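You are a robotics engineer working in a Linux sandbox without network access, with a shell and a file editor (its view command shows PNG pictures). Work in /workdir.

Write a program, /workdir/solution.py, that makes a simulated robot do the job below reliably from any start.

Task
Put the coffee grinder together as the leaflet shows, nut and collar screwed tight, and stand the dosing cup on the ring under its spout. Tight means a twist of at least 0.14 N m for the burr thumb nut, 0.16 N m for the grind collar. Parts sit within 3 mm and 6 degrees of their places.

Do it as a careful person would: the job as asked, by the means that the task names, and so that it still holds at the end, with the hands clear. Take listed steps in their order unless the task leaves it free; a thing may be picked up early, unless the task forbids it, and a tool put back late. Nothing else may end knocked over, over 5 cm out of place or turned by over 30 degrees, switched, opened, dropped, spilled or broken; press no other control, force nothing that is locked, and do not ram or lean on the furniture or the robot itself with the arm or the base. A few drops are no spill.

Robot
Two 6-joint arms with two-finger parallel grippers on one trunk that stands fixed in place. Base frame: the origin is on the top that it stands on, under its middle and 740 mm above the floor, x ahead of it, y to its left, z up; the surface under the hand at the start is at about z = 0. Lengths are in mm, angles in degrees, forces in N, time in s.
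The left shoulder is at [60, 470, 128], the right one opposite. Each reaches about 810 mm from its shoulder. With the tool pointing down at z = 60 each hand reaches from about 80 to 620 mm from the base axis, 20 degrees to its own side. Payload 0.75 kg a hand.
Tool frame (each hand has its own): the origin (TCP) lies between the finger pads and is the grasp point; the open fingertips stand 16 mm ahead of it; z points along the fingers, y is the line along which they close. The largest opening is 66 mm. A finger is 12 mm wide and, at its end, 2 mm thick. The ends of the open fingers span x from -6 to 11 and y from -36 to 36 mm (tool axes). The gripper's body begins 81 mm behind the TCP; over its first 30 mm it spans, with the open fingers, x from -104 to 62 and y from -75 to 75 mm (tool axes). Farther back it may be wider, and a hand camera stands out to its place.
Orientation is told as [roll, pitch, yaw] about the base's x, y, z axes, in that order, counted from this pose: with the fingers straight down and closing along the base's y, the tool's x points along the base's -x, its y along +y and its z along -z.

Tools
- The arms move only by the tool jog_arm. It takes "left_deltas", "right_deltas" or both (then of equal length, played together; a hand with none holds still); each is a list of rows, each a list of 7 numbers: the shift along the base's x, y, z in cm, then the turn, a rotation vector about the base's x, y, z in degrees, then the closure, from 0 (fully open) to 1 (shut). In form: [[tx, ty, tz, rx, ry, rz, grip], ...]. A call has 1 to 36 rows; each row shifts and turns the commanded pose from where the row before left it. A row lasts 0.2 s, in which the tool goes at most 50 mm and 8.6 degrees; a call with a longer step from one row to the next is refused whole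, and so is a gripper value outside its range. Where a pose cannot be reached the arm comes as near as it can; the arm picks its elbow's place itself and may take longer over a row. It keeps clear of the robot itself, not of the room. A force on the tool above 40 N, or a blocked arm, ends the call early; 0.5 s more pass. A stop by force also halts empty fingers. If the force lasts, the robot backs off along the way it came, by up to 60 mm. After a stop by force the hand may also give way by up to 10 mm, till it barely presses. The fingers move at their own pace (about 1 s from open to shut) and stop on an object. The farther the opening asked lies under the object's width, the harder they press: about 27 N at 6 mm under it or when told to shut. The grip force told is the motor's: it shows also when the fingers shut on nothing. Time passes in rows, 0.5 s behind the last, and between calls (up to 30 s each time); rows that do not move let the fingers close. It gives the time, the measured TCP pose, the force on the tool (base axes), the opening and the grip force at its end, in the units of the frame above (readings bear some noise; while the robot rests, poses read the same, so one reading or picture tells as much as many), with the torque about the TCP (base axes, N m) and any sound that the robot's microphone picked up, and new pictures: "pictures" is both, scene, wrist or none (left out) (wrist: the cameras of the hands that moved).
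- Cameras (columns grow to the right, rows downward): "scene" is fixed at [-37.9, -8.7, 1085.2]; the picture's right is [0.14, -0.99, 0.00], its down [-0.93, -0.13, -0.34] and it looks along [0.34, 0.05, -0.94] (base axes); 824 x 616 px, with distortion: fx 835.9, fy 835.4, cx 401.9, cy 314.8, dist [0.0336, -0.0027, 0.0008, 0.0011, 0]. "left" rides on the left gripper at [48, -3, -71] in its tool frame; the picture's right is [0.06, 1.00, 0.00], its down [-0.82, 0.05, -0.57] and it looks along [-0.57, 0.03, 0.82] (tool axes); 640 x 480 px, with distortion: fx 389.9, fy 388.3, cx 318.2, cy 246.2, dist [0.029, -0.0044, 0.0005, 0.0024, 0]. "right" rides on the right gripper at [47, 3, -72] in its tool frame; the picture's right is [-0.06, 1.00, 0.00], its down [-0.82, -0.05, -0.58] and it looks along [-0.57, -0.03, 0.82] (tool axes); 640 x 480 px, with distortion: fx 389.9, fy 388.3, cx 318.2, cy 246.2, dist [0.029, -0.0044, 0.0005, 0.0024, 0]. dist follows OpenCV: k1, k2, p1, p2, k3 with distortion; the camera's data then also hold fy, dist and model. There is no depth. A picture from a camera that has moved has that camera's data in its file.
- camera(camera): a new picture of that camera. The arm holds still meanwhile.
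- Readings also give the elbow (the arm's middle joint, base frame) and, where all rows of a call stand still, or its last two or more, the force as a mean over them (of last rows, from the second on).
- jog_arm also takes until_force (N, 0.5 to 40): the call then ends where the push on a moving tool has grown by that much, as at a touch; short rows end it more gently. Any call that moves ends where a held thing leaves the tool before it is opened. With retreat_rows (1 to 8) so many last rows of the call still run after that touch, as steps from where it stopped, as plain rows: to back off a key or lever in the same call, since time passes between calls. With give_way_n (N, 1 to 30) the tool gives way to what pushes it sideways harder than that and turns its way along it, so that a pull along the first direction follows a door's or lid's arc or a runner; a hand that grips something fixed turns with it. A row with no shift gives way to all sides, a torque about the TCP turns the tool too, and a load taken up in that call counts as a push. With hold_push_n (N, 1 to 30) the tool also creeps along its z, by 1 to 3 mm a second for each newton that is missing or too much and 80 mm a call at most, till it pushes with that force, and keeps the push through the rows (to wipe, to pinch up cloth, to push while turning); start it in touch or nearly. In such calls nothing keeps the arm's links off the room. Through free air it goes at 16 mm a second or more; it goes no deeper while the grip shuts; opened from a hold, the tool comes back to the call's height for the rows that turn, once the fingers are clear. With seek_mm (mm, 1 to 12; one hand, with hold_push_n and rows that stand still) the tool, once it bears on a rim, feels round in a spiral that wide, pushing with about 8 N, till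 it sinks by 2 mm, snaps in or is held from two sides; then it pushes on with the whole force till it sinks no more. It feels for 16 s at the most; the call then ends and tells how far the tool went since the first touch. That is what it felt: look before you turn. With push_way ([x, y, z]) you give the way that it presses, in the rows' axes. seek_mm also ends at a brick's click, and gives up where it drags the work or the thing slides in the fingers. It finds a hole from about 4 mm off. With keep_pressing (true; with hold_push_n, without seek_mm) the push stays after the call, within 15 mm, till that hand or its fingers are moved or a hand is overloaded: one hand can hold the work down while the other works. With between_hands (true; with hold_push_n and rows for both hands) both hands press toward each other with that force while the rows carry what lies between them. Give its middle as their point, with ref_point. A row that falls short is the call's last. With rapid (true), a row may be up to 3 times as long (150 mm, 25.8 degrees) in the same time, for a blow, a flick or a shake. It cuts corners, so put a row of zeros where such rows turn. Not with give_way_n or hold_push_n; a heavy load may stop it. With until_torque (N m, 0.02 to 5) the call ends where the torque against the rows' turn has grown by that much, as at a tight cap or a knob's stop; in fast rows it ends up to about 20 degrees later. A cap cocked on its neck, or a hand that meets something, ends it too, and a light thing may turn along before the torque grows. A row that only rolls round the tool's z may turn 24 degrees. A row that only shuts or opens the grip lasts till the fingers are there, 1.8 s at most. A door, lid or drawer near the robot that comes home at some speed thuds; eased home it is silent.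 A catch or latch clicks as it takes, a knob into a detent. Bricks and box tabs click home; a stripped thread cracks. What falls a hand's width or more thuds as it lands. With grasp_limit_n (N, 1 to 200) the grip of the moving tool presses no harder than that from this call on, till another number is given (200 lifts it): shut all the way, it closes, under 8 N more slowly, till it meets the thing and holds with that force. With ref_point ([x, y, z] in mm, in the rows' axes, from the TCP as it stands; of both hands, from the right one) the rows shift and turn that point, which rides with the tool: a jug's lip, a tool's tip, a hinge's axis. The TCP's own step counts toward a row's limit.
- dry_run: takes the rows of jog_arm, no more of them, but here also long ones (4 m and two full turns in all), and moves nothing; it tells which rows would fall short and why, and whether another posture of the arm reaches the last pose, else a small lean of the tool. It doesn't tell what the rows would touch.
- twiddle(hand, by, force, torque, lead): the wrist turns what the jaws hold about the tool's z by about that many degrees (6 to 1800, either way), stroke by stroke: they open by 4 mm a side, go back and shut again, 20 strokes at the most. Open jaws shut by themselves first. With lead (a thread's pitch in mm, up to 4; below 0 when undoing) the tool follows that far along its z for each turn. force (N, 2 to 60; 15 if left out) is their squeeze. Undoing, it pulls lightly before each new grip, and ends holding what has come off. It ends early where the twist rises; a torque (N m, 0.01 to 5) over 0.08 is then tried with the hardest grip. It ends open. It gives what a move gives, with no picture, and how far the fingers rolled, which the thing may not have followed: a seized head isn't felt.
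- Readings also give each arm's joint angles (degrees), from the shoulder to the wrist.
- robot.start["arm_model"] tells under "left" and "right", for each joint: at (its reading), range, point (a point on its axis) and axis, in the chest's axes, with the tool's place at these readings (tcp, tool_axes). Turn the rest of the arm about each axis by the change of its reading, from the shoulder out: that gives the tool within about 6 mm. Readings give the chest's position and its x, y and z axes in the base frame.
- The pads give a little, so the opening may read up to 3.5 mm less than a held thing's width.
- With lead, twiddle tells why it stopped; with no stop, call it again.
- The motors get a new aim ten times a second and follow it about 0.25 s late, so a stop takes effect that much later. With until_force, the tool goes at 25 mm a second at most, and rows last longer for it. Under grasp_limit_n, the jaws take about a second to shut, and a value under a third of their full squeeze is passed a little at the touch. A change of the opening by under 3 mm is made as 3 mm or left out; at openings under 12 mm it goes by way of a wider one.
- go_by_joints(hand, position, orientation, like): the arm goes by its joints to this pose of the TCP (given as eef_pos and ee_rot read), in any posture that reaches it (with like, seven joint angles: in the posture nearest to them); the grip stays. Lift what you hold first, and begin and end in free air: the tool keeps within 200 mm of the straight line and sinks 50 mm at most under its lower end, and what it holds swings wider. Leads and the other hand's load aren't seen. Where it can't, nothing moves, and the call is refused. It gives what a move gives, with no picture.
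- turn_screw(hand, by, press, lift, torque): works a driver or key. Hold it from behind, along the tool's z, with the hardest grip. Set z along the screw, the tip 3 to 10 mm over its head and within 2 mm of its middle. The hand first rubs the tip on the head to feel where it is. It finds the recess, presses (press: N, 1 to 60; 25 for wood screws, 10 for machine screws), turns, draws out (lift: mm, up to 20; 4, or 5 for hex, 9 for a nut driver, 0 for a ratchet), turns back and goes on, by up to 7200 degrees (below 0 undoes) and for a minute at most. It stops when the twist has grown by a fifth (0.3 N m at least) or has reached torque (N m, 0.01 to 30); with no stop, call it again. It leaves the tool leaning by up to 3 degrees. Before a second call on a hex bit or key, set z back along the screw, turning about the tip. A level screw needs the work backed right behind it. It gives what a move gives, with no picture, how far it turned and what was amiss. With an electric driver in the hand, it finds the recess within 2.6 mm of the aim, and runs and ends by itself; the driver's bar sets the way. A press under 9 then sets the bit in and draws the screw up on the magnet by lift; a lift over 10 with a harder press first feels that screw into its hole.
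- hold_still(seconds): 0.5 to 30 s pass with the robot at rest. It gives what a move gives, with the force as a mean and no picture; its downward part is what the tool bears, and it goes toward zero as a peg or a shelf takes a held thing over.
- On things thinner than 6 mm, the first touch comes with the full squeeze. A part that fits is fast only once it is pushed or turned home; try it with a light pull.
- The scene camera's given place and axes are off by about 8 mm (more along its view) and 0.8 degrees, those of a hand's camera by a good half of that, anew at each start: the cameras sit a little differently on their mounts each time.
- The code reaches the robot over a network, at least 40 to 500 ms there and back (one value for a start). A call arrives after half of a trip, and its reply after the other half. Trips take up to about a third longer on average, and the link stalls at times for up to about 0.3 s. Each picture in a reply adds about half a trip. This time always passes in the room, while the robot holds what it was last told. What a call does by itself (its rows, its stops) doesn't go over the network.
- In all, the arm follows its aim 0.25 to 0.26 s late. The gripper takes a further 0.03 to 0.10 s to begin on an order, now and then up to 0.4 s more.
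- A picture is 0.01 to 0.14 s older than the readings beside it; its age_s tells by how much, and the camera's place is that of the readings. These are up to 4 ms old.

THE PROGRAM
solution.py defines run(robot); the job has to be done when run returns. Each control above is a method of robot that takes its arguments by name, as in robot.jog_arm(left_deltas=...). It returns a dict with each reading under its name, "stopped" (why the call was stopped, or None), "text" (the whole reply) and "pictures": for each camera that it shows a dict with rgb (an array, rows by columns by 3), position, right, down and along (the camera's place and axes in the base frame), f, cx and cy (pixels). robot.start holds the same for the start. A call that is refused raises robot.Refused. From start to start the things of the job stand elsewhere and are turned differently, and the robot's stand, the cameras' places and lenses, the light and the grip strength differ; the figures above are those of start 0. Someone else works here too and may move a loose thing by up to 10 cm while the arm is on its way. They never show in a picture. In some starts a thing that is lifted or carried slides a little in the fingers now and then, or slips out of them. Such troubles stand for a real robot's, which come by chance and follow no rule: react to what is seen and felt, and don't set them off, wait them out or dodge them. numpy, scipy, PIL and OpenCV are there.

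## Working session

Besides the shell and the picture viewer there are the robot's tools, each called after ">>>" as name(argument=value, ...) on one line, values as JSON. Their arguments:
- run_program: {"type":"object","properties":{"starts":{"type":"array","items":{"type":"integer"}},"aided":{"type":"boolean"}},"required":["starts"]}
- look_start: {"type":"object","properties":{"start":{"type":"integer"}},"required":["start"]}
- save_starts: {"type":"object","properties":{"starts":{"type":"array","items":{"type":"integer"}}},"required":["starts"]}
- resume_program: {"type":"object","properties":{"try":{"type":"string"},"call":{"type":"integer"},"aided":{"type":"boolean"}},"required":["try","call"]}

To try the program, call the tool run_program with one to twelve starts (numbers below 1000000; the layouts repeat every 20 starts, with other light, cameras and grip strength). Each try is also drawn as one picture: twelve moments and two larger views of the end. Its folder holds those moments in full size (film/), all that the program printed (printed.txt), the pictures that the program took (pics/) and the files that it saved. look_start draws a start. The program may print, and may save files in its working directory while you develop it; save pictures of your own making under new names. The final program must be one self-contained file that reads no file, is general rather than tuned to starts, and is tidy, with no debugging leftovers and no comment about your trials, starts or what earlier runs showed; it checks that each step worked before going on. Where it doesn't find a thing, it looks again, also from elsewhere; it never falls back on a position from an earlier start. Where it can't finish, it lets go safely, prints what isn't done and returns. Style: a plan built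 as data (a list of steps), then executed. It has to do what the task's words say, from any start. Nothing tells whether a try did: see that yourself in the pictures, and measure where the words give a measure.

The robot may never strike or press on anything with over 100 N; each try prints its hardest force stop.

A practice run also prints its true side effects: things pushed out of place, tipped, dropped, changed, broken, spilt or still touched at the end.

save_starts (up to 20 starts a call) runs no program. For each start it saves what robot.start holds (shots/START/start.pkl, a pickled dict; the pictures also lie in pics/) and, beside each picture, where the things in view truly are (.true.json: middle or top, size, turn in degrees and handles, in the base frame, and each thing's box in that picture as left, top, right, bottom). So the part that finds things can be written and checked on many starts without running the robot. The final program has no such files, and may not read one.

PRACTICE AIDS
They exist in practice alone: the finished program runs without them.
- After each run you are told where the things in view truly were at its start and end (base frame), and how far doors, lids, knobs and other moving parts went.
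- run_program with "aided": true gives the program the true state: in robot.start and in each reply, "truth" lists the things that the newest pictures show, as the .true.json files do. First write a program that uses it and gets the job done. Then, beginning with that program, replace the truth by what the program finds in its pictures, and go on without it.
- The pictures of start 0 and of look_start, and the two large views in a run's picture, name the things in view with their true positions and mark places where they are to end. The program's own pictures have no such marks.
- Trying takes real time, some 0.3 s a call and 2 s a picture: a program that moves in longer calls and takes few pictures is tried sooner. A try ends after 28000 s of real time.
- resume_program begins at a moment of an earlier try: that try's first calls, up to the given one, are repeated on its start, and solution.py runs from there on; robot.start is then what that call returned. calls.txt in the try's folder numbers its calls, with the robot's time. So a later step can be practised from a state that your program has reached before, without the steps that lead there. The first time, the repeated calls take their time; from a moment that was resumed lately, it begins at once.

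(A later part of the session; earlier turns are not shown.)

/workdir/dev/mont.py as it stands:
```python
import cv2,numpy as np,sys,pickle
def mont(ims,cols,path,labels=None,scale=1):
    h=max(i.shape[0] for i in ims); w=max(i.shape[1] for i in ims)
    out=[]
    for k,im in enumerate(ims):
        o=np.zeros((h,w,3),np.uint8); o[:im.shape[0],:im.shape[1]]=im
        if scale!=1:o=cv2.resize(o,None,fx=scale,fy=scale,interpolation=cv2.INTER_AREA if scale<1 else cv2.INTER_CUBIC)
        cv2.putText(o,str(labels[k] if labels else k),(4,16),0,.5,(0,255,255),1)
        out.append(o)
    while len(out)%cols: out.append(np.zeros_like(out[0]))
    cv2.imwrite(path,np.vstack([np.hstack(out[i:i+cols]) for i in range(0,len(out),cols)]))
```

```bash
cd /workdir && cmp solution.py dev/final_e.py && echo same; ls runs/052_start248/pics | grep png | sed -n '48,200p' | tr '\n' ' '; echo; ls runs/052_start248/film; cat dev/m.py; cat dev/off.py
```

```text
same
142_left.png 144_left.png 147_left.png 149_left.png 151_right.png 155_left.png 162_left.png 168_left.png 170_left.png 172_left.png 175_left.png 179_left.png 181_left.png 186_left.png 188_left.png 190_left.png 192_right.png 197_left.png 203_left.png 209_left.png 212_left.png 214_left.png 217_left.png 221_left.png 223_left.png 227_left.png 230_left.png 235_left.png 237_left.png 240_left.png 243_right.png 245_right.png 247_right.png 251_left.png 253_left.png 255_left.png 259_right.png 261_right.png 263_right.png 266_left.png 268_left.png 271_left.png 274_right.png 276_right.png 278_right.png 282_left.png 284_left.png 286_left.png 289_right.png 291_right.png 293_right.png 297_left.png 299_left.png 301_left.png 305_right.png 307_right.png 309_right.png 312_left.png 314_left.png 317_left.png 320_right.png 322_right.png 324_right.png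 327_right.png 329_right.png 331_right.png 335_left.png 337_left.png 339_left.png 341_left.png 344_left.png 346_left.png 348_left.png 350_left.png 352_left.png 355_right.png 357_right.png 359_right.png 362_right.png 364_right.png 366_right.png 368_right.png 370_right.png 372_right.png 375_right.png 378_right.png 380_right.png 384_left.png 386_left.png 388_left.png 390_left.png 392_left.png 394_left.png 397_left.png 399_left.png 401_left.png 404_right.png 406_right.png 408_right.png 410_right.png 412_right.png 414_right.png 417_right.png 419_right.png 421_right.png 424_right.png 426_right.png 428_right.png 431_right.png 433_right.png 436_right.png 439_right.png 445_left.png 447_left.png 449_left.png 452_right.png 454_right.png 456_right.png 460_left.png 462_left.png 464_left.png 466_left.png 468_left.png 470_left.png 473_right.png 475_right.png 477_right.png 481_left.png 483_left.png 485_left.png 488_right.png 490_right.png 492_right.png 495_left.png 498_left.png 500_left.png 503_right.png 505_right.png 507_right.png 
00_0s.png
01_40s.png
02_79s.png
03_110s.png
04_155s.png
05_218s.png
06_306s.png
07_427s.png
08_591s.png
09_696s.png
10_818s.png
11_942s.png
"m.py RUN zoom file-prefixes... : montage of a run's pictures, upright"
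import sys,glob,cv2,numpy as np
sys.path.insert(0,'/workdir/dev')
from mont import mont
run=glob.glob('/workdir/runs/'+sys.argv[1]+'*')[0];z=float(sys.argv[2]);ims=[];L=[]
for k in sys.argv[3:]:
    f=[f for f in sorted(glob.glob(run+'/pics/%03d_*.png'%int(k)))][0];im=cv2.imread(f)[::-1,::-1];H,W=im.shape[:2];w,h=int(W/z/2),int(H/z/2);cy=H//2+(30 if z>1.2 else 0);im=im[cy-h:cy+h,W//2-w:W//2+w]
    ims.append(cv2.resize((255*(im/255.)**.75).astype(np.uint8),(512,384),interpolation=cv2.INTER_CUBIC));L.append(f.split('/')[-1])
mont(ims,3,'/workdir/pics/a.png',labels=L)
"rebuilds pictures of a final run (no log) from their camera data"
import sys,glob,json,os;sys.path.insert(0,'/workdir/dev')
import numpy as np,cv2
np.set_printoptions(precision=2,suppress=True,linewidth=190)
def files(run):
    return {int(os.path.basename(f).split('_')[0]):f for f in glob.glob(f'/workdir/runs/{run}/pics/*_[lr]*.json')}
def load(M,run,n):
    f=files(run)[n];d=json.load(open(f));h='left' if 'left' in f else 'right';d['rgb']=cv2.imread(f[:-4]+'png')[...,::-1].copy()
    rig=M.Rig(h);R=np.c_[d['right'],d['down'],d['along']];u,_,v=np.linalg.svd(R);cam=M.frame(u@v,d['position'])
    q=M.posture(M.inv(rig.base)@cam@M.inv(rig.design))
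    return M.Picture(d,h,{**M.RESTING,h:q})
def picture(M,W,run,n,opening=66):
    p=load(M,run,n);view=M.inv(W.camera(p))
    for h in M.SIDE:
        rig=W.rigs[h];tool=rig.tool(p.joints[h])
        for hull in M.Fingers(opening if h==p.hand else 66).hulls():p.hide(p.free,M.apply(view@tool,hull),4)
        for c in M.limb_balls(rig.frames(p.joints[h]))[0][:9 if h==p.hand else None]:p.hide(p.free,M.apply(view,c+32*M.CUBE),4)
        if h!=p.hand:p.hide(p.free,M.apply(view@tool,M.GRIPPER_BODY),4)
    return p
def wake(M,run):
    W=M.World();ns=sorted(k for k in files(run) if k)
    for i in (0,2):
        h=load(M,run,ns[i]).hand;place=M.Place(M.Fingers(0),np.eye(4),M.spread(.02,.02,.02,.02),hand=h)
        for n,o,depths in ((ns[i],66,(-12,-6,0,6,12)),(ns[i+1],20,(0,))):
            p=load(M,run,n);seen,cov=W.expect(p,place)
            fit=M.locate(p,M.Fingers(o),[M.shift(d*M.Z)@seen for d in depths],cov,keep=5)
            if fit and fit.support>.45:W.record(p,place,fit);W.adjust()
    return W,ns[4:]
def stock(M,run):
    W,ns=wake(M,run);P=[picture(M,W,run,n) for n in ns[:18]]
    M.find(W,P,W.grinder)
    for t in W.things.values():
        if not t.place:M.find(W,P,t)
    M.find_wall(W,P);return W,P
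if __name__=='__main__':
    import lib as M;M.note=lambda *a:print(*a) if a[1:2]==('leaflet',) else None
    W,P=stock(M,sys.argv[1]);print(W.wall)
    for t in W.things.values():print(t.name,t.place and (t.place.pose[:3,3],round(M.bearing(t.place.pose[:3,0]))))
```

```bash
cd /workdir && sed -n 520,1130p solution.py
```

```text
        way, length = unit(towards), norm(towards)
        closest = ((blocker.centre - start) * way).sum(1).clip(0, length)
        near = np.flatnonzero(norm(start + closest[:, None] * way - blocker.centre) < blocker.radius)
        if len(near):
            steps = np.maximum(closest[near] - blocker.radius, 0)[:, None] + RAY_STEPS
            steps = np.minimum(steps, length[near, None])[:, :int(12 + 3.2 * blocker.radius ** .5)]
            gaps = blocker.distance(start[near, None] + steps[..., None] * way[near, None])
            hit = (gaps < np.minimum(.06 * steps * (where is not pose), 2.5) - .25).any(1)
            rows = np.delete(rows, near[hit], axis=0)
    return rows[apply(pose, rows[:, :3])[:, 2] > 20]


def visible_edges(shape, pose, others):
    itself = [] if isinstance(shape, Coil) else [(shape, pose)]
    return unhidden(shape.edges(inv(pose)[:3, 3]), pose, itself + list(others))


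def imaged(picture, pose, lines):
    """The pixels of edges and their normals in the picture."""
    pixels = picture.project(apply(pose, lines[:, :3]))
    along = unit(picture.project(apply(pose, lines[:, :3] + .1 * lines[:, 3:])) - pixels)
    return pixels, along[:, ::-1] * (1, -1)


def pixel_slopes(picture, pose, points, normals):
    """How far points move along the normals in the picture for a twist of their body."""
    seen = apply(pose, points)
    scaled = normals * picture.focal / seen[:, 2:]
    slope = np.c_[scaled, -(scaled * seen[:, :2]).sum(1) / seen[:, 2]] @ pose[:3, :3]
    return np.hstack([slope, np.cross(points, slope)])


@dataclass
class Fit:
    """A pose in the camera's frame; the picture asks for rows @ twist = values."""
    pose: np.ndarray
    rows: np.ndarray
    values: np.ndarray
    support: float
    count: int
    surprise: float

    @property
    def merit(self):
        return self.support - .003 * self.surprise ** 2


def slide(picture, shape, pose, covariance, others):
    """Shifts the outline over the picture, as far as the covariance allows, to where it fits best."""
    lines = visible_edges(shape, pose, others)
    if len(lines) < 12:
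        return 0, pose
    pixels, normals = imaged(picture, pose, lines[::1 + len(lines) // 160])
    slopes = pixel_slopes(picture, pose, np.tile(shape.centre, (2, 1)), np.eye(2))
    doubt = slopes @ covariance @ slopes.T + .25 * np.eye(2)
    span = np.minimum(3.5 * np.sqrt(np.diag(doubt)), 70).astype(int) // 2
    moves = 2 * np.array(list(product(*(range(-s, s + 1) for s in span))))
    bins = np.rint(np.arctan2(normals[:, 1], normals[:, 0]) * picture.BINS / np.pi).astype(int) % picture.BINS
    at = np.rint(pixels).astype(int) + moves[:, None]
    height, width = picture.free.shape
    found = picture.ridges[bins, at[..., 1].clip(0, height - 1), at[..., 0].clip(0, width - 1)]
    usable = picture.usable(at)
    score = (found * usable).sum(1) / 255 / (usable.sum(1) + .15 * len(pixels) + 5)
    score -= .004 * ((moves @ np.linalg.inv(doubt)) * moves).sum(1)
    best = score.argmax()
    return score[best], pose @ exp(covariance @ slopes.T @ np.linalg.solve(doubt, moves[best]))


def winding(picture, coil, pose, others):
    """From 0.5 to 1: how plainly a coil's turns show. Also 1 where the picture cannot resolve them."""
    points = unhidden(coil.front(inv(pose)[:3, 3]), pose, others)
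    pixels = picture.project(apply(pose, points[:, :3]))
    usable = picture.usable(pixels)
    pitch = norm(np.subtract(*picture.project(apply(pose, [coil.centre, coil.centre + coil.PITCH * Z]))))
    if pitch < 4.5 or usable.sum() < 40:
        return 1
    waves = np.tanh(5 * picture.read(picture.texture, pixels)) * np.exp(1j * points[:, 3])
    return min(.5 + 6 * abs(waves[usable].mean()), 1)


def refine(picture, shape, pose, expected, covariance, others):
    """Draws the edges of a shape onto those of the picture."""
    prior = np.linalg.inv(covariance)
    for step, width in enumerate((3, 3, 2, 2, 1.4, 1.4, 1, 1, .8, .8, .8, .8)):
        if step in (0, 4, 8):
            lines = visible_edges(shape, pose, others)
            lines = lines[picture.usable(imaged(picture, pose, lines)[0])]
            if len(lines) < 12:
                return None
        pixels, normals = imaged(picture, pose, lines)
        offsets, trust = picture.offsets(pixels, normals, width)
        slopes = pixel_slopes(picture, pose, lines[:, :3], normals)
        weighted = slopes.T * trust / (.4 ** 2 * (1 + len(lines) / 40))
        information, pull = weighted @ slopes, weighted @ offsets
        departure = log(inv(expected) @ pose)
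        twist = np.linalg.solve(information + prior, pull - prior @ departure)
        pose = pose @ exp(twist)
    size, axes = np.linalg.eigh(information)
    root = np.sqrt(np.maximum(size, 1e-9))
    support = trust.mean() * (winding(picture, shape, pose, others) if isinstance(shape, Coil) else 1)
    return Fit(pose, (axes * root).T, axes.T @ (pull - information @ twist) / root,
               support, len(lines), float(np.sqrt(departure @ prior @ departure)))


def locate(picture, shape, guesses, covariance, others=(), keep=2):
    """The best fit that the guessed poses lead to, or None."""
    slid = sorted(((*slide(picture, shape, guess, covariance, others), guess) for guess in guesses),
                  key=lambda entry: -entry[0])
    fits = [refine(picture, shape, pose, guess, covariance, others) for _, pose, guess in slid[:keep]]
    return max(filter(None, fits), key=lambda fit: fit.merit, default=None)


class Likeness:
    """How a held part looked in its hand's camera: the fine texture at points of its surface."""
    SLIDES = np.array(list(product(np.arange(-5, 5.1, .8), [0], np.arange(-9, 9.1, .6), range(-24, 25, 3))))
    NUDGES = np.array(list(product((0, -1, 1), repeat=4))) * (1, .5, 1, 4)

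    def __init__(self, picture, shape, pose, pivot):
        self.pose, self.pivot = pose, pivot
        outline = picture.project(apply(pose, shape.skin))
        pixels = np.stack(np.meshgrid(*np.linspace(outline.min(0), outline.max(0), 64).T), -1).reshape(-1, 2)
        rays = picture.rays(pixels) @ pose[:3, :3]
        points = np.tile(inv(pose)[:3, 3], (len(rays), 1))
        for _ in range(25):
            points += rays * np.minimum(shape.distance(points), 50)[:, None]
        points = points[(shape.distance(points) < .2) & picture.usable(pixels)]
        self.points = np.random.default_rng(0).permutation(points)
        self.texture = self.sample(picture, np.zeros((1, 4)), None)[0]

    def drop_hidden(self, others):
        rows = unhidden(np.c_[self.points, self.texture], self.pose, others)
        self.points, self.texture = rows[:, :3], rows[:, 3]

    def motions(self, slides):
        """A slide is a shift in the part's frame and a turn about the line between the pads."""
        T = np.tile(np.eye(4), (len(slides), 1, 1))
        T[:, :3, :3] = Rotation.from_rotvec(slides[:, 3:] * DEG * Y).as_matrix()
        T[:, :3, 3] = slides[:, :3] + self.pivot
        return T @ shift(-self.pivot)

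    def sample(self, picture, slides, count):
        poses = self.pose @ self.motions(slides)
        pixels = picture.project(self.points[:count] @ poses[:, :3, :3].swapaxes(1, 2) + poses[:, None, :3, 3])
        return np.tanh(5 * cv2.remap(picture.texture, np.float32(pixels), None, cv2.INTER_LINEAR))

    def merits(self, picture, slides, count=None):
        then = unit(self.texture[:count])
        batches = np.array_split(slides, 1 + len(slides) // 400)
        agreement = [unit(self.sample(picture, some, count)) @ then for some in batches]
        return np.concatenate(agreement) - .02 * norm(slides * (2, 3, .5, .3))

    def track(self, picture):
        """The likeliest slide since then, its merit, and the merit of no slide at all."""
        results = []
        for slide in [np.zeros(4), *self.SLIDES[np.argsort(-self.merits(picture, self.SLIDES, 400))[:4]]]:
            for step in (.4, .4, .2, .2, .1):
                merits = self.merits(picture, slide + step * self.NUDGES)
                slide = slide + step * self.NUDGES[merits.argmax()]
            results.append((slide, merits.max()))
        return *max(results, key=itemgetter(1)), self.merits(picture, np.zeros((1, 4)))[0]


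# ---------------------------------------------------------------- the map

SHOVED, SEATED, LOOSE = spread(4, .01, .01, 2), spread(.7, 1, 1, .01), spread(3.5, 4, 5, .01)


class Place:
    """One stay of a thing: its pose in the world, or in the tool frame of the hand that holds it.

    sigma tells how well the pose was known at first, and drift how the thing may stray from it later.
    """

    def __init__(self, shape, pose, sigma, drift=SHOVED, hand=None):
        self.shape, self.pose, self.expected = shape, pose, pose
        self.sigma, self.drift, self.hand, self.likeness = sigma, drift, hand, None


@dataclass(eq=False)
class Thing:
    """A thing with its colours; a part also has the height and width at which it is pinched."""
    name: str
    shape: object
    colours: list
    pinch: float = 0
    width: float = 0
    squeeze: float = 200
    place: Place = None
    last_spot: np.ndarray = field(default_factory=lambda: np.zeros(3))
    taken_from: np.ndarray = None
    left_by: tuple = None
    misses: tuple = ()
    reviews: int = 0

    @property
    def middle(self):
        return apply(self.place.pose, self.shape.centre)

    def put(self, pose, sigma, drift=SHOVED, hand=None):
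        self.place = Place(self.shape, pose, sigma, drift, hand)
        return self

    def hold(self, hand, pose, shift_sigma, pivot_sigma):
        self.put(pose, np.array([shift_sigma, .25, shift_sigma, .6 * DEG, pivot_sigma * DEG, 1e-4]), None, hand)


def inventory():
    """The things, in the order in which they are sought. A colour bounds brightness, greenness and warmth."""
    red = (-2, 1), (-1, -.24), (.1, 1)
    white = (.15, 1), (-.16, -.05), (-.02, .12)
    pine = (-.2, 1), (-.15, -.02), (.13, .32)
    blue = (-2, 1), (-.3, .05), (-1, -.14)
    black = (-3, -.55), (-.2, -.01), (-.07, .07)
    oak = (-.6, 1), (-.15, -.01), (.17, .4)
    amber = (-1.1, -.25), (-.15, .01), (.08, .32)
    brass = (-1, 1), (.02, .4), (.2, .7)
    steel = (-.9, 1), (-.2, -.05), (-.06, .06)
    dim = (-2, -.22), (-.2, .04), (-.06, .06)
    return [
        Thing("grinder", Grinder(), [red]),
        Thing("leaflet", Leaflet(), [white]),
        Thing("ring burr", RING, [blue], pinch=25.5, width=57.5),
        Thing("collar", COLLAR, [black], pinch=44.5, width=57.5),
        Thing("lid", LID, [oak], pinch=19, width=17.7),
        Thing("spring block", Box([0, 0, 8], [75, 22, 8], 1), [pine]),
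        Thing("hopper", HOPPER, [amber], pinch=56, width=57.5, squeeze=15),
        Thing("cup", CUP, [steel], pinch=42, width=54, squeeze=15),
        Thing("thumb nut", NUT, [brass], pinch=8.5, width=19.9),
        Thing("cone burr", CONE, [steel, dim], pinch=26, width=17.7),
        *(Thing(f"spring {number}", SPRING, [steel], pinch=20, width=9.6) for number in (1, 2, 3)),
    ]


@dataclass
class Sight:
    hand: str
    joints: dict
    place: Place
    pose: np.ndarray
    rows: np.ndarray
    values: np.ndarray


class World:
    """The things and the rigs, adjusted together to everything that the cameras have seen."""
    JITTER = spread(.25, .25, .05, .05)

    def __init__(self):
        self.rigs = {hand: Rig(hand) for hand in SIDE}
        self.things, self.sights = {thing.name: thing for thing in inventory()}, []
        self.slots = {hand: 18 * i + np.arange(18) for i, hand in enumerate(SIDE)}
        self.covariance = np.diag(np.tile(Rig.SIGMA, 2) ** 2)
        self.grinder, self.wall = self.things["grinder"], 640

    def pose(self, place, joints):
        return self.rigs[place.hand].tool(joints[place.hand]) @ place.pose if place.hand else place.pose

    def camera(self, picture):
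        rig = self.rigs[picture.hand]
        return rig.tool(picture.joints[picture.hand]) @ rig.mount

    def predict(self, hand, joints, place):
        """A place's pose in a camera's frame, and its slopes for the errors of both rigs."""
        rig, slopes = self.rigs[hand], np.zeros((6, 36))
        if place.hand == hand:
            seen = inv(rig.mount) @ place.pose
        else:
            pose, (tool, twists) = self.pose(place, joints), rig.twists(joints[hand])
            seen, into = inv(tool @ rig.mount) @ pose, adjoint(inv(pose))
            slopes[:, self.slots[hand][:12]] = -into @ twists
            if place.hand:
                slopes[:, self.slots[place.hand][:12]] = into @ self.rigs[place.hand].twists(joints[place.hand])[1]
        slopes[:, self.slots[hand][12:]] = -adjoint(inv(seen))
        return seen, slopes

    def noise(self, hand, place, seen):
        """What a single picture may differ by from the map, through the readings and the shape's flaws."""
        shape, flaw = place.shape, place.shape.flaw
        sizing = np.r_[shape.centre - inv(seen)[:3, 3], 0, 0, 0] * flaw / shape.widest
        jitter = adjoint(inv(seen)) * self.JITTER * (place.hand != hand)
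        misfit = adjoint(shift(shape.centre)) * spread(flaw / 1.5, flaw * 2, 70 * flaw / shape.radius, .1)
        return np.outer(sizing, sizing) + jitter @ jitter.T + misfit @ misfit.T

    def expect(self, picture, place):
        """Where a place should be in the camera's frame, with the covariance of that."""
        seen, slopes = self.predict(picture.hand, picture.joints, place)
        if place in self.slots:
            index, slopes = np.r_[:36, self.slots[place]], np.hstack([slopes, np.eye(6)])
            doubt = slopes @ self.covariance[np.ix_(index, index)] @ slopes.T
        else:
            doubt = slopes @ self.covariance[:36, :36] @ slopes.T + np.diag(place.sigma ** 2)
        return seen, 2 * doubt + self.noise(picture.hand, place, seen)

    def known(self, *but):
        return [thing for thing in self.things.values() if thing.place and thing not in but]

    def blockers(self, picture, but):
        view = inv(self.camera(picture))
        return [(thing.shape, view @ self.pose(thing.place, picture.joints)) for thing in self.known(but)]

    def record(self, picture, place, fit):
        noise = self.noise(picture.hand, place, fit.pose)
        whiten = np.linalg.inv(np.linalg.cholesky(np.eye(6) + fit.rows @ noise @ fit.rows.T))
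        self.sights.append(Sight(picture.hand, picture.joints, place, fit.pose,
                                 whiten @ fit.rows, whiten @ fit.values))
        if place not in self.slots:
            self.slots[place] = len(self.covariance) + np.arange(6)
            self.covariance = block_diag(self.covariance, np.diag(place.sigma ** 2))

    def adjust(self, rounds=2):
        """Robust Gauss-Newton steps over all rigs and places."""
        places = list(self.slots)[2:]
        weight = np.concatenate([Rig.SIGMA] * 2 + [place.sigma for place in places]) ** -2.
        for _ in range(rounds):
            departure = np.concatenate([rig.errors for rig in self.rigs.values()]
                                       + [log(inv(place.expected) @ place.pose) for place in places])
            normal, pull = np.diag(weight), -weight * departure
            for sight in self.sights:
                seen, slopes = self.predict(sight.hand, sight.joints, sight.place)
                miss = sight.values - sight.rows @ log(inv(sight.pose) @ seen)
                rows, index = sight.rows @ np.hstack([slopes, np.eye(6)]), np.r_[:36, self.slots[sight.place]]
                trust = 1 / np.sqrt(1 + miss @ miss / 9)
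                normal[np.ix_(index, index)] += trust * rows.T @ rows
                pull[index] += trust * rows.T @ miss
            self.covariance = np.linalg.inv(normal)
            step = self.covariance @ pull
            for hand, rig in self.rigs.items():
                rig.correct(rig.errors + step[self.slots[hand]])
            for place in places:
                place.pose = place.pose @ exp(step[self.slots[place]])

    def fit(self, picture, thing, place=None):
        """Fits a thing's edges near where it is expected; None if too little of it shows."""
        place = place or thing.place
        seen, covariance = self.expect(picture, place)
        if isinstance(thing.shape, Coil) and abs(self.pose(place, picture.joints)[2, 2]) < .3:
            picture = picture.hues
        return locate(picture, thing.shape, [seen], covariance, self.blockers(picture, thing))

    def sight(self, picture, thing, least=.5):
        """Enters a picture of a thing in the map; returns the fit, or None if there is no good one."""
        fit = self.fit(picture, thing)
        if fit is None or fit.support < least:
            return None
        self.record(picture, thing.place, fit)
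        return fit

    def follow(self, picture, thing):
        """Corrects the map by a picture of a thing. True: it shows; False: it is gone; None: no telling."""
        old = thing.place
        if old.hand == picture.hand:
            return self.follow_load(picture, thing)
        places = [old] if old.drift is None else [old, Place(thing.shape, old.pose, old.drift, old.drift)]
        options = [(fit, place) for place in places if (fit := self.fit(picture, thing, place))]
        if not options:
            return None
        fit, place = max(options, key=lambda option: option[0].merit + .05 * (option[1] is old))
        if fit.support < .5:
            return None if fit.support > .36 or fit.count < 25 else False
        thing.place = place
        self.record(picture, place, fit)
        self.adjust(1 + (place is not old))
        return True

    def follow_load(self, picture, part):
        """Follows a part in the camera's own hand, where it looks the same for as long as it does not slide."""
        old, steady = part.place, False
        if old.likeness:
            old.likeness.drop_hidden(self.blockers(picture, part))
        if old.likeness and len(old.likeness.points) > 50:
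            slide, merit, unmoved = old.likeness.track(picture)
            steady = .12 < merit < unmoved + .1
            if not steady:
                doubt = .4 * norm(slide * (1, 1, .6, .2)) + 12 * max(.35 - merit, 0)
                motion = old.likeness.motions(slide[None] * (merit > .5))[0]
                part.hold(old.hand, old.pose @ motion, .5 + doubt, 1 + 2 * doubt)
        if not steady and not isinstance(part.shape, Coil) and self.sight(picture, part):
            self.adjust()
        seen = self.predict(picture.hand, picture.joints, part.place)[0]
        part.place.likeness = Likeness(picture, part.shape, seen, part.pinch * Z)
        return steady


# ---------------------------------------------------------------- keeping clear

FULL_OPENING, LIFT, BACK = 66, 45, 32
GRIPPER_BODY = np.array([*product((-32, -2, 28), (-75, -50, -25, 0, 25, 50, 75), (-81, -108)),
                         *product((-106, -80, -55), (-23, 0, 23), (-99, -145)),
                         *product((42, 62), (-10, 10), (-72, -102))], float)
CUBE = np.array(list(product((-1, 1), repeat=3)))


def finger_points(opening):
    fingers = Fingers(opening)
    sections = [fingers.corners(side, depth) for side in (1, -1)
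                for depth in (0, 4, 8, 13, 19, 26, 34, 43, 53, 65, 80)]
    return np.vstack(sections + [(corners + np.roll(corners, 1, 0)) / 2 for corners in sections])


def limb_balls(frames):
    """Centres and radii of balls that cover an arm up to its gripper."""
    shoulder, elbow, wrist, tool = (frames[i][..., None, :3, 3] for i in (0, 2, 3, 5))
    share = np.linspace(0, 1, 7)[1:, None]
    centres = [shoulder + (elbow - shoulder) * share, elbow + (wrist - elbow) * share,
               wrist + (tool - wrist) * share[:2]]
    return np.concatenate(centres, -2), np.r_[[55] * 6, [45] * 8]


ARM_FOOT = Turned([(0, 0), (110, 0), (110, 20), (72, 20), (72, 85), (56, 85), (56, 160), (0, 160)], [], [])
PEDESTAL = Turned([(0, 0), (52, 0), (52, 52), (46, 52), (46, 80), (32, 80), (32, 112), (0, 112)], [], [])
FIXTURES = [(PEDESTAL, np.eye(4)), (Box([0, 0, 400], [18, 18, 400], 18), shift(100 * Z) @ turn(Y, -25))]
FIXTURES += [(shape, shift([60, 470 * side, 0])) for side in SIDE.values()
             for shape in (ARM_FOOT, Box([-130, 0, 35], [75, 75, 35], 5))]


class Room:
    """Distances from one arm, with its load, to all else that is known."""

    def __init__(self, world, hand, joints, opening, ignore=()):
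        self.rig, self.wall = world.rigs[hand], world.wall
        things = world.known(*ignore)
        load = [apply(t.place.pose, t.shape.skin) for t in things if t.place.hand == hand]
        self.points = np.vstack([GRIPPER_BODY, finger_points(opening)] + load)
        self.padding = 5. * (np.arange(len(self.points)) < len(GRIPPER_BODY))
        self.solids = FIXTURES + [(t.shape, world.pose(t.place, joints)) for t in things if t.place.hand != hand]
        other = opposite(hand)
        frames = world.rigs[other].frames(joints[other])
        centres, radii = limb_balls(frames)
        self.balls = np.vstack([centres, apply(frames[-1], [(-50, 0, -100), (0, 0, -100), (0, 0, -25)])])
        self.radii = np.r_[radii, 85, 95, 60]

    def distance(self, points):
        """From points to the wall and to the things on the table."""
        gap = self.wall - points[..., 0]
        squares = (points * points).sum(-1)
        for shape, pose in self.solids:
            centre = apply(pose, shape.centre)
            near = squares - 2 * points @ centre + centre @ centre < (shape.radius + 90) ** 2
            if near.any():
                gap[near] = np.minimum(gap[near], shape.distance(apply(inv(pose), points[near])))
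        return gap

    def clearance(self, postures):
        frames = self.rig.frames(np.atleast_2d(postures))
        tool, hand = frames[-1], len(self.points)
        centres, sizes = limb_balls(frames)
        points = self.points @ tool[:, :3, :3].swapaxes(1, 2) + tool[:, None, :3, 3]
        points, radii = np.concatenate([points, centres[:, 3:]], 1), np.r_[self.padding, sizes[3:]]
        gap = np.minimum(points[..., 2], self.distance(points))
        few = np.r_[:len(GRIPPER_BODY):2, len(GRIPPER_BODY):hand:11, hand:len(radii)]
        gap[:, few] = np.minimum(gap[:, few], (norm(points[:, few, None] - self.balls) - self.radii).min(-1))
        upper_arm = norm(points[:, few[few < hand], None] - centres[:, None, :5]).min(-1) - 45
        off_axis = norm(frames[3][:, :2, 3] - self.rig.shoulder[:2]) - 40
        return np.min([(gap - radii).min(1), upper_arm.min(1), off_axis], axis=0).clip(max=50)

    def passable(self, a, b, margin):
        count = 2 + int(abs(b - a) @ (550, 550, 450, 220, 220, 110) / max(margin, 8))
        return self.clearance(np.linspace(a, b, count)).min() >= margin

    def route(self, start, goal, margin=25):
        """Postures that lead from start to goal, found by growing a tree from each end."""
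        margin = min(margin, self.clearance([start, goal]).min() - 3)
        dice, trees = np.random.default_rng(0), ([[start]], [[goal]])
        raised = np.array([0, -25, -10, 0, 0, 0]) * DEG
        if self.passable(start, goal, margin):
            return [goal]
        for attempt in range(300):
            middle = start + (goal - start) * dice.random() + raised * dice.random()
            via = np.clip(middle + dice.normal(size=6) * min(5 + attempt, 35) * DEG, *JOINT_RANGE)
            if self.clearance(via)[0] < 30:
                continue
            links = []
            for tree in trees:
                nearest = sorted(tree, key=lambda path: len(path) + norm(path[-1] - via))[:3]
                links.append(next((path for path in nearest if self.passable(path[-1], via, margin)), None))
                if links[-1]:
                    tree.append(links[-1] + [via])
            if all(links):
                return links[0][1:] + [via] + links[1][::-1]
        raise Trouble("no free way for the arm")


def opposite(hand):
    return "left" if hand == "right" else "right"


# ---------------------------------------------------------------- moving an arm

RESTING = {hand: np.array([-15 * side, -32, 103, 0, 109, 0]) * DEG for hand, side in SIDE.items()}


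class Arm:
    """One arm. Its joints stick: each comes to rest short of its aim, by an amount that is learnt."""

    def __init__(self, hand, cell):
        self.hand, self.cell, self.rig = hand, cell, cell.world.rigs[hand]
        self.closure, self.snags, self.signs = 0., [], np.where([1, 0, 0, 1, 0, 1], -SIDE[hand], 1)
        self.lag = np.c_[[0, -.15, -.4, 0, 0, 0], [.15, .53, .38, .14, .24, .17]] * DEG
        self.lag_doubt = np.tile(np.diag([.3, .06]) ** 2 * DEG ** 2, (6, 1, 1))
        self.aim, self.anchored = self.lead(self.q, 0), False

    def reading(self, name):
        return self.cell.reply[f"{self.hand}_{name}"]

    @property
    def q(self):
        """The joint angles. The tool's pose tells them more finely, except when the arm is stretched out."""
        rotation = Rotation.from_euler("xyz", self.reading("ee_rot"), degrees=True).as_matrix()
        fine = posture(frame(rotation * (-1, 1, -1), self.reading("eef_pos") - self.rig.shoulder))
        coarse = np.delete(self.reading("joint angles"), 2) * self.signs * DEG
        return fine if abs(fine - coarse).max() < 2 * DEG else coarse

    @property
    def tool(self):
        return self.rig.tool(self.q)

    @property
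    def opening(self):
        return self.reading("width")

    @property
    def other(self):
        return self.cell.arms[opposite(self.hand)]

    @property
    def load(self):
        return next((thing for thing in self.cell.world.known() if thing.place.hand == self.hand), None)

    def grips(self, part):
        return -4 < self.opening - part.width < 2

    def joints(self, pose):
        q = self.rig.joints(pose)
        if not np.isfinite(q).all():
            raise Trouble(f"the {self.hand} arm cannot reach that far")
        return q

    def rows(self, aims, pace):
        """Rows of jog_arm through these aims, and the aim after each."""
        rows, after, last = [], [], self.aim
        for aim in aims:
            count = 1
            while True:
                steps = np.linspace(last, aim, count + 1)
                poses = chain(steps)[-1]
                shifts = np.diff(poses[:, :3, 3], axis=0)
                turns = Rotation.from_matrix(poses[1:, :3, :3] @ poses[:-1, :3, :3].swapaxes(1, 2)).as_rotvec() / DEG
                excess = max(norm(shifts).max() / pace, norm(turns).max() / 8.4)
                if excess <= 1:
                    break
                count = max(count + 1, int(count * excess))
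            rows += np.c_[shifts / 10, turns, np.full(count, self.closure)].tolist()
            after += list(steps[1:])
            last = aim
        return rows, after

    def play(self, aims, pace=45, **options):
        """Moves the aim through these postures; returns why the robot stopped early, or None."""
        rows, after = self.rows(aims, pace)
        for first in range(0, len(rows), 36):
            reply = self.cell.call("jog_arm", **{self.hand + "_deltas": rows[first:first + 36]}, **options)
            self.aim = after[first:first + 36][-1]
            if reply["stopped"] or "out of reach" in reply["text"]:
                self.aim, self.anchored = self.q, False
                return reply["stopped"] or "out of reach"
        return None

    def command(self, aim):
        """Goes to an aim by the joints, so that the rows count from a known pose."""
        pose = chain(aim)[-1]
        orientation = Rotation.from_matrix(pose[:3, :3] * (-1, 1, -1)).as_euler("xyz", degrees=True)
        with suppress(Trouble):
            self.cell.call("go_by_joints", hand=self.hand, position=(pose[:3, 3] + self.rig.shoulder).tolist(),
                           orientation=orientation.tolist(), like=np.insert(aim * self.signs / DEG, 2, 0).tolist())
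            self.aim, self.anchored = aim, True

    def anchor(self):
        if not self.anchored:
            self.command(self.aim)

    def lag_at(self, q):
        """Each joint's sag and its slack to either side; the shoulder's grow with the arm's weight on it."""
        lag = self.lag.copy()
        lag[1] += (6.7 * np.sin(q[1] + .2) + 4 * np.sin(q[1] + q[2])) * np.array([-.15, .07]) * DEG
        return lag

    def lead(self, q, heading):
        """The aim at which the joints come to rest at q when they move this way."""
        sag, slack = self.lag_at(q).T
        return q + sag + slack * np.sign(heading)

    def learn(self, before, travelled):
        q = self.q
        for joint, (moved, miss) in enumerate(zip(q - before, self.aim - self.lead(q, q - before))):
            doubt = self.lag_doubt[joint]
            doubt[0, 0] += (.005 * travelled) ** 2 + (.07 * DEG) ** 2
            if abs(moved) > .5 * DEG:
                way = np.array([1, np.sign(moved)])
                gain = doubt @ way / (way @ doubt @ way + (.2 * DEG) ** 2)
                self.lag[joint] += gain * miss
                doubt -= np.outer(gain, way @ doubt)
        off, slack = self.aim - self.lead(q, 0), self.lag_at(q)[:, 1] + .1 * DEG
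        self.lag[:, 0] += off - np.clip(off, -slack, slack)

    def push(self, path, pace=4):
        """Aims along these postures; the soft joints give way to whatever the hand meets."""
        headings = np.diff([self.q, *path], axis=0)
        aims = [self.lead(q, heading * (abs(heading) > .06 * DEG)) for q, heading in zip(path, headings)]
        stopped = self.play(aims + aims[-1:], pace)
        if stopped:
            self.snags.append(path[-1])
```

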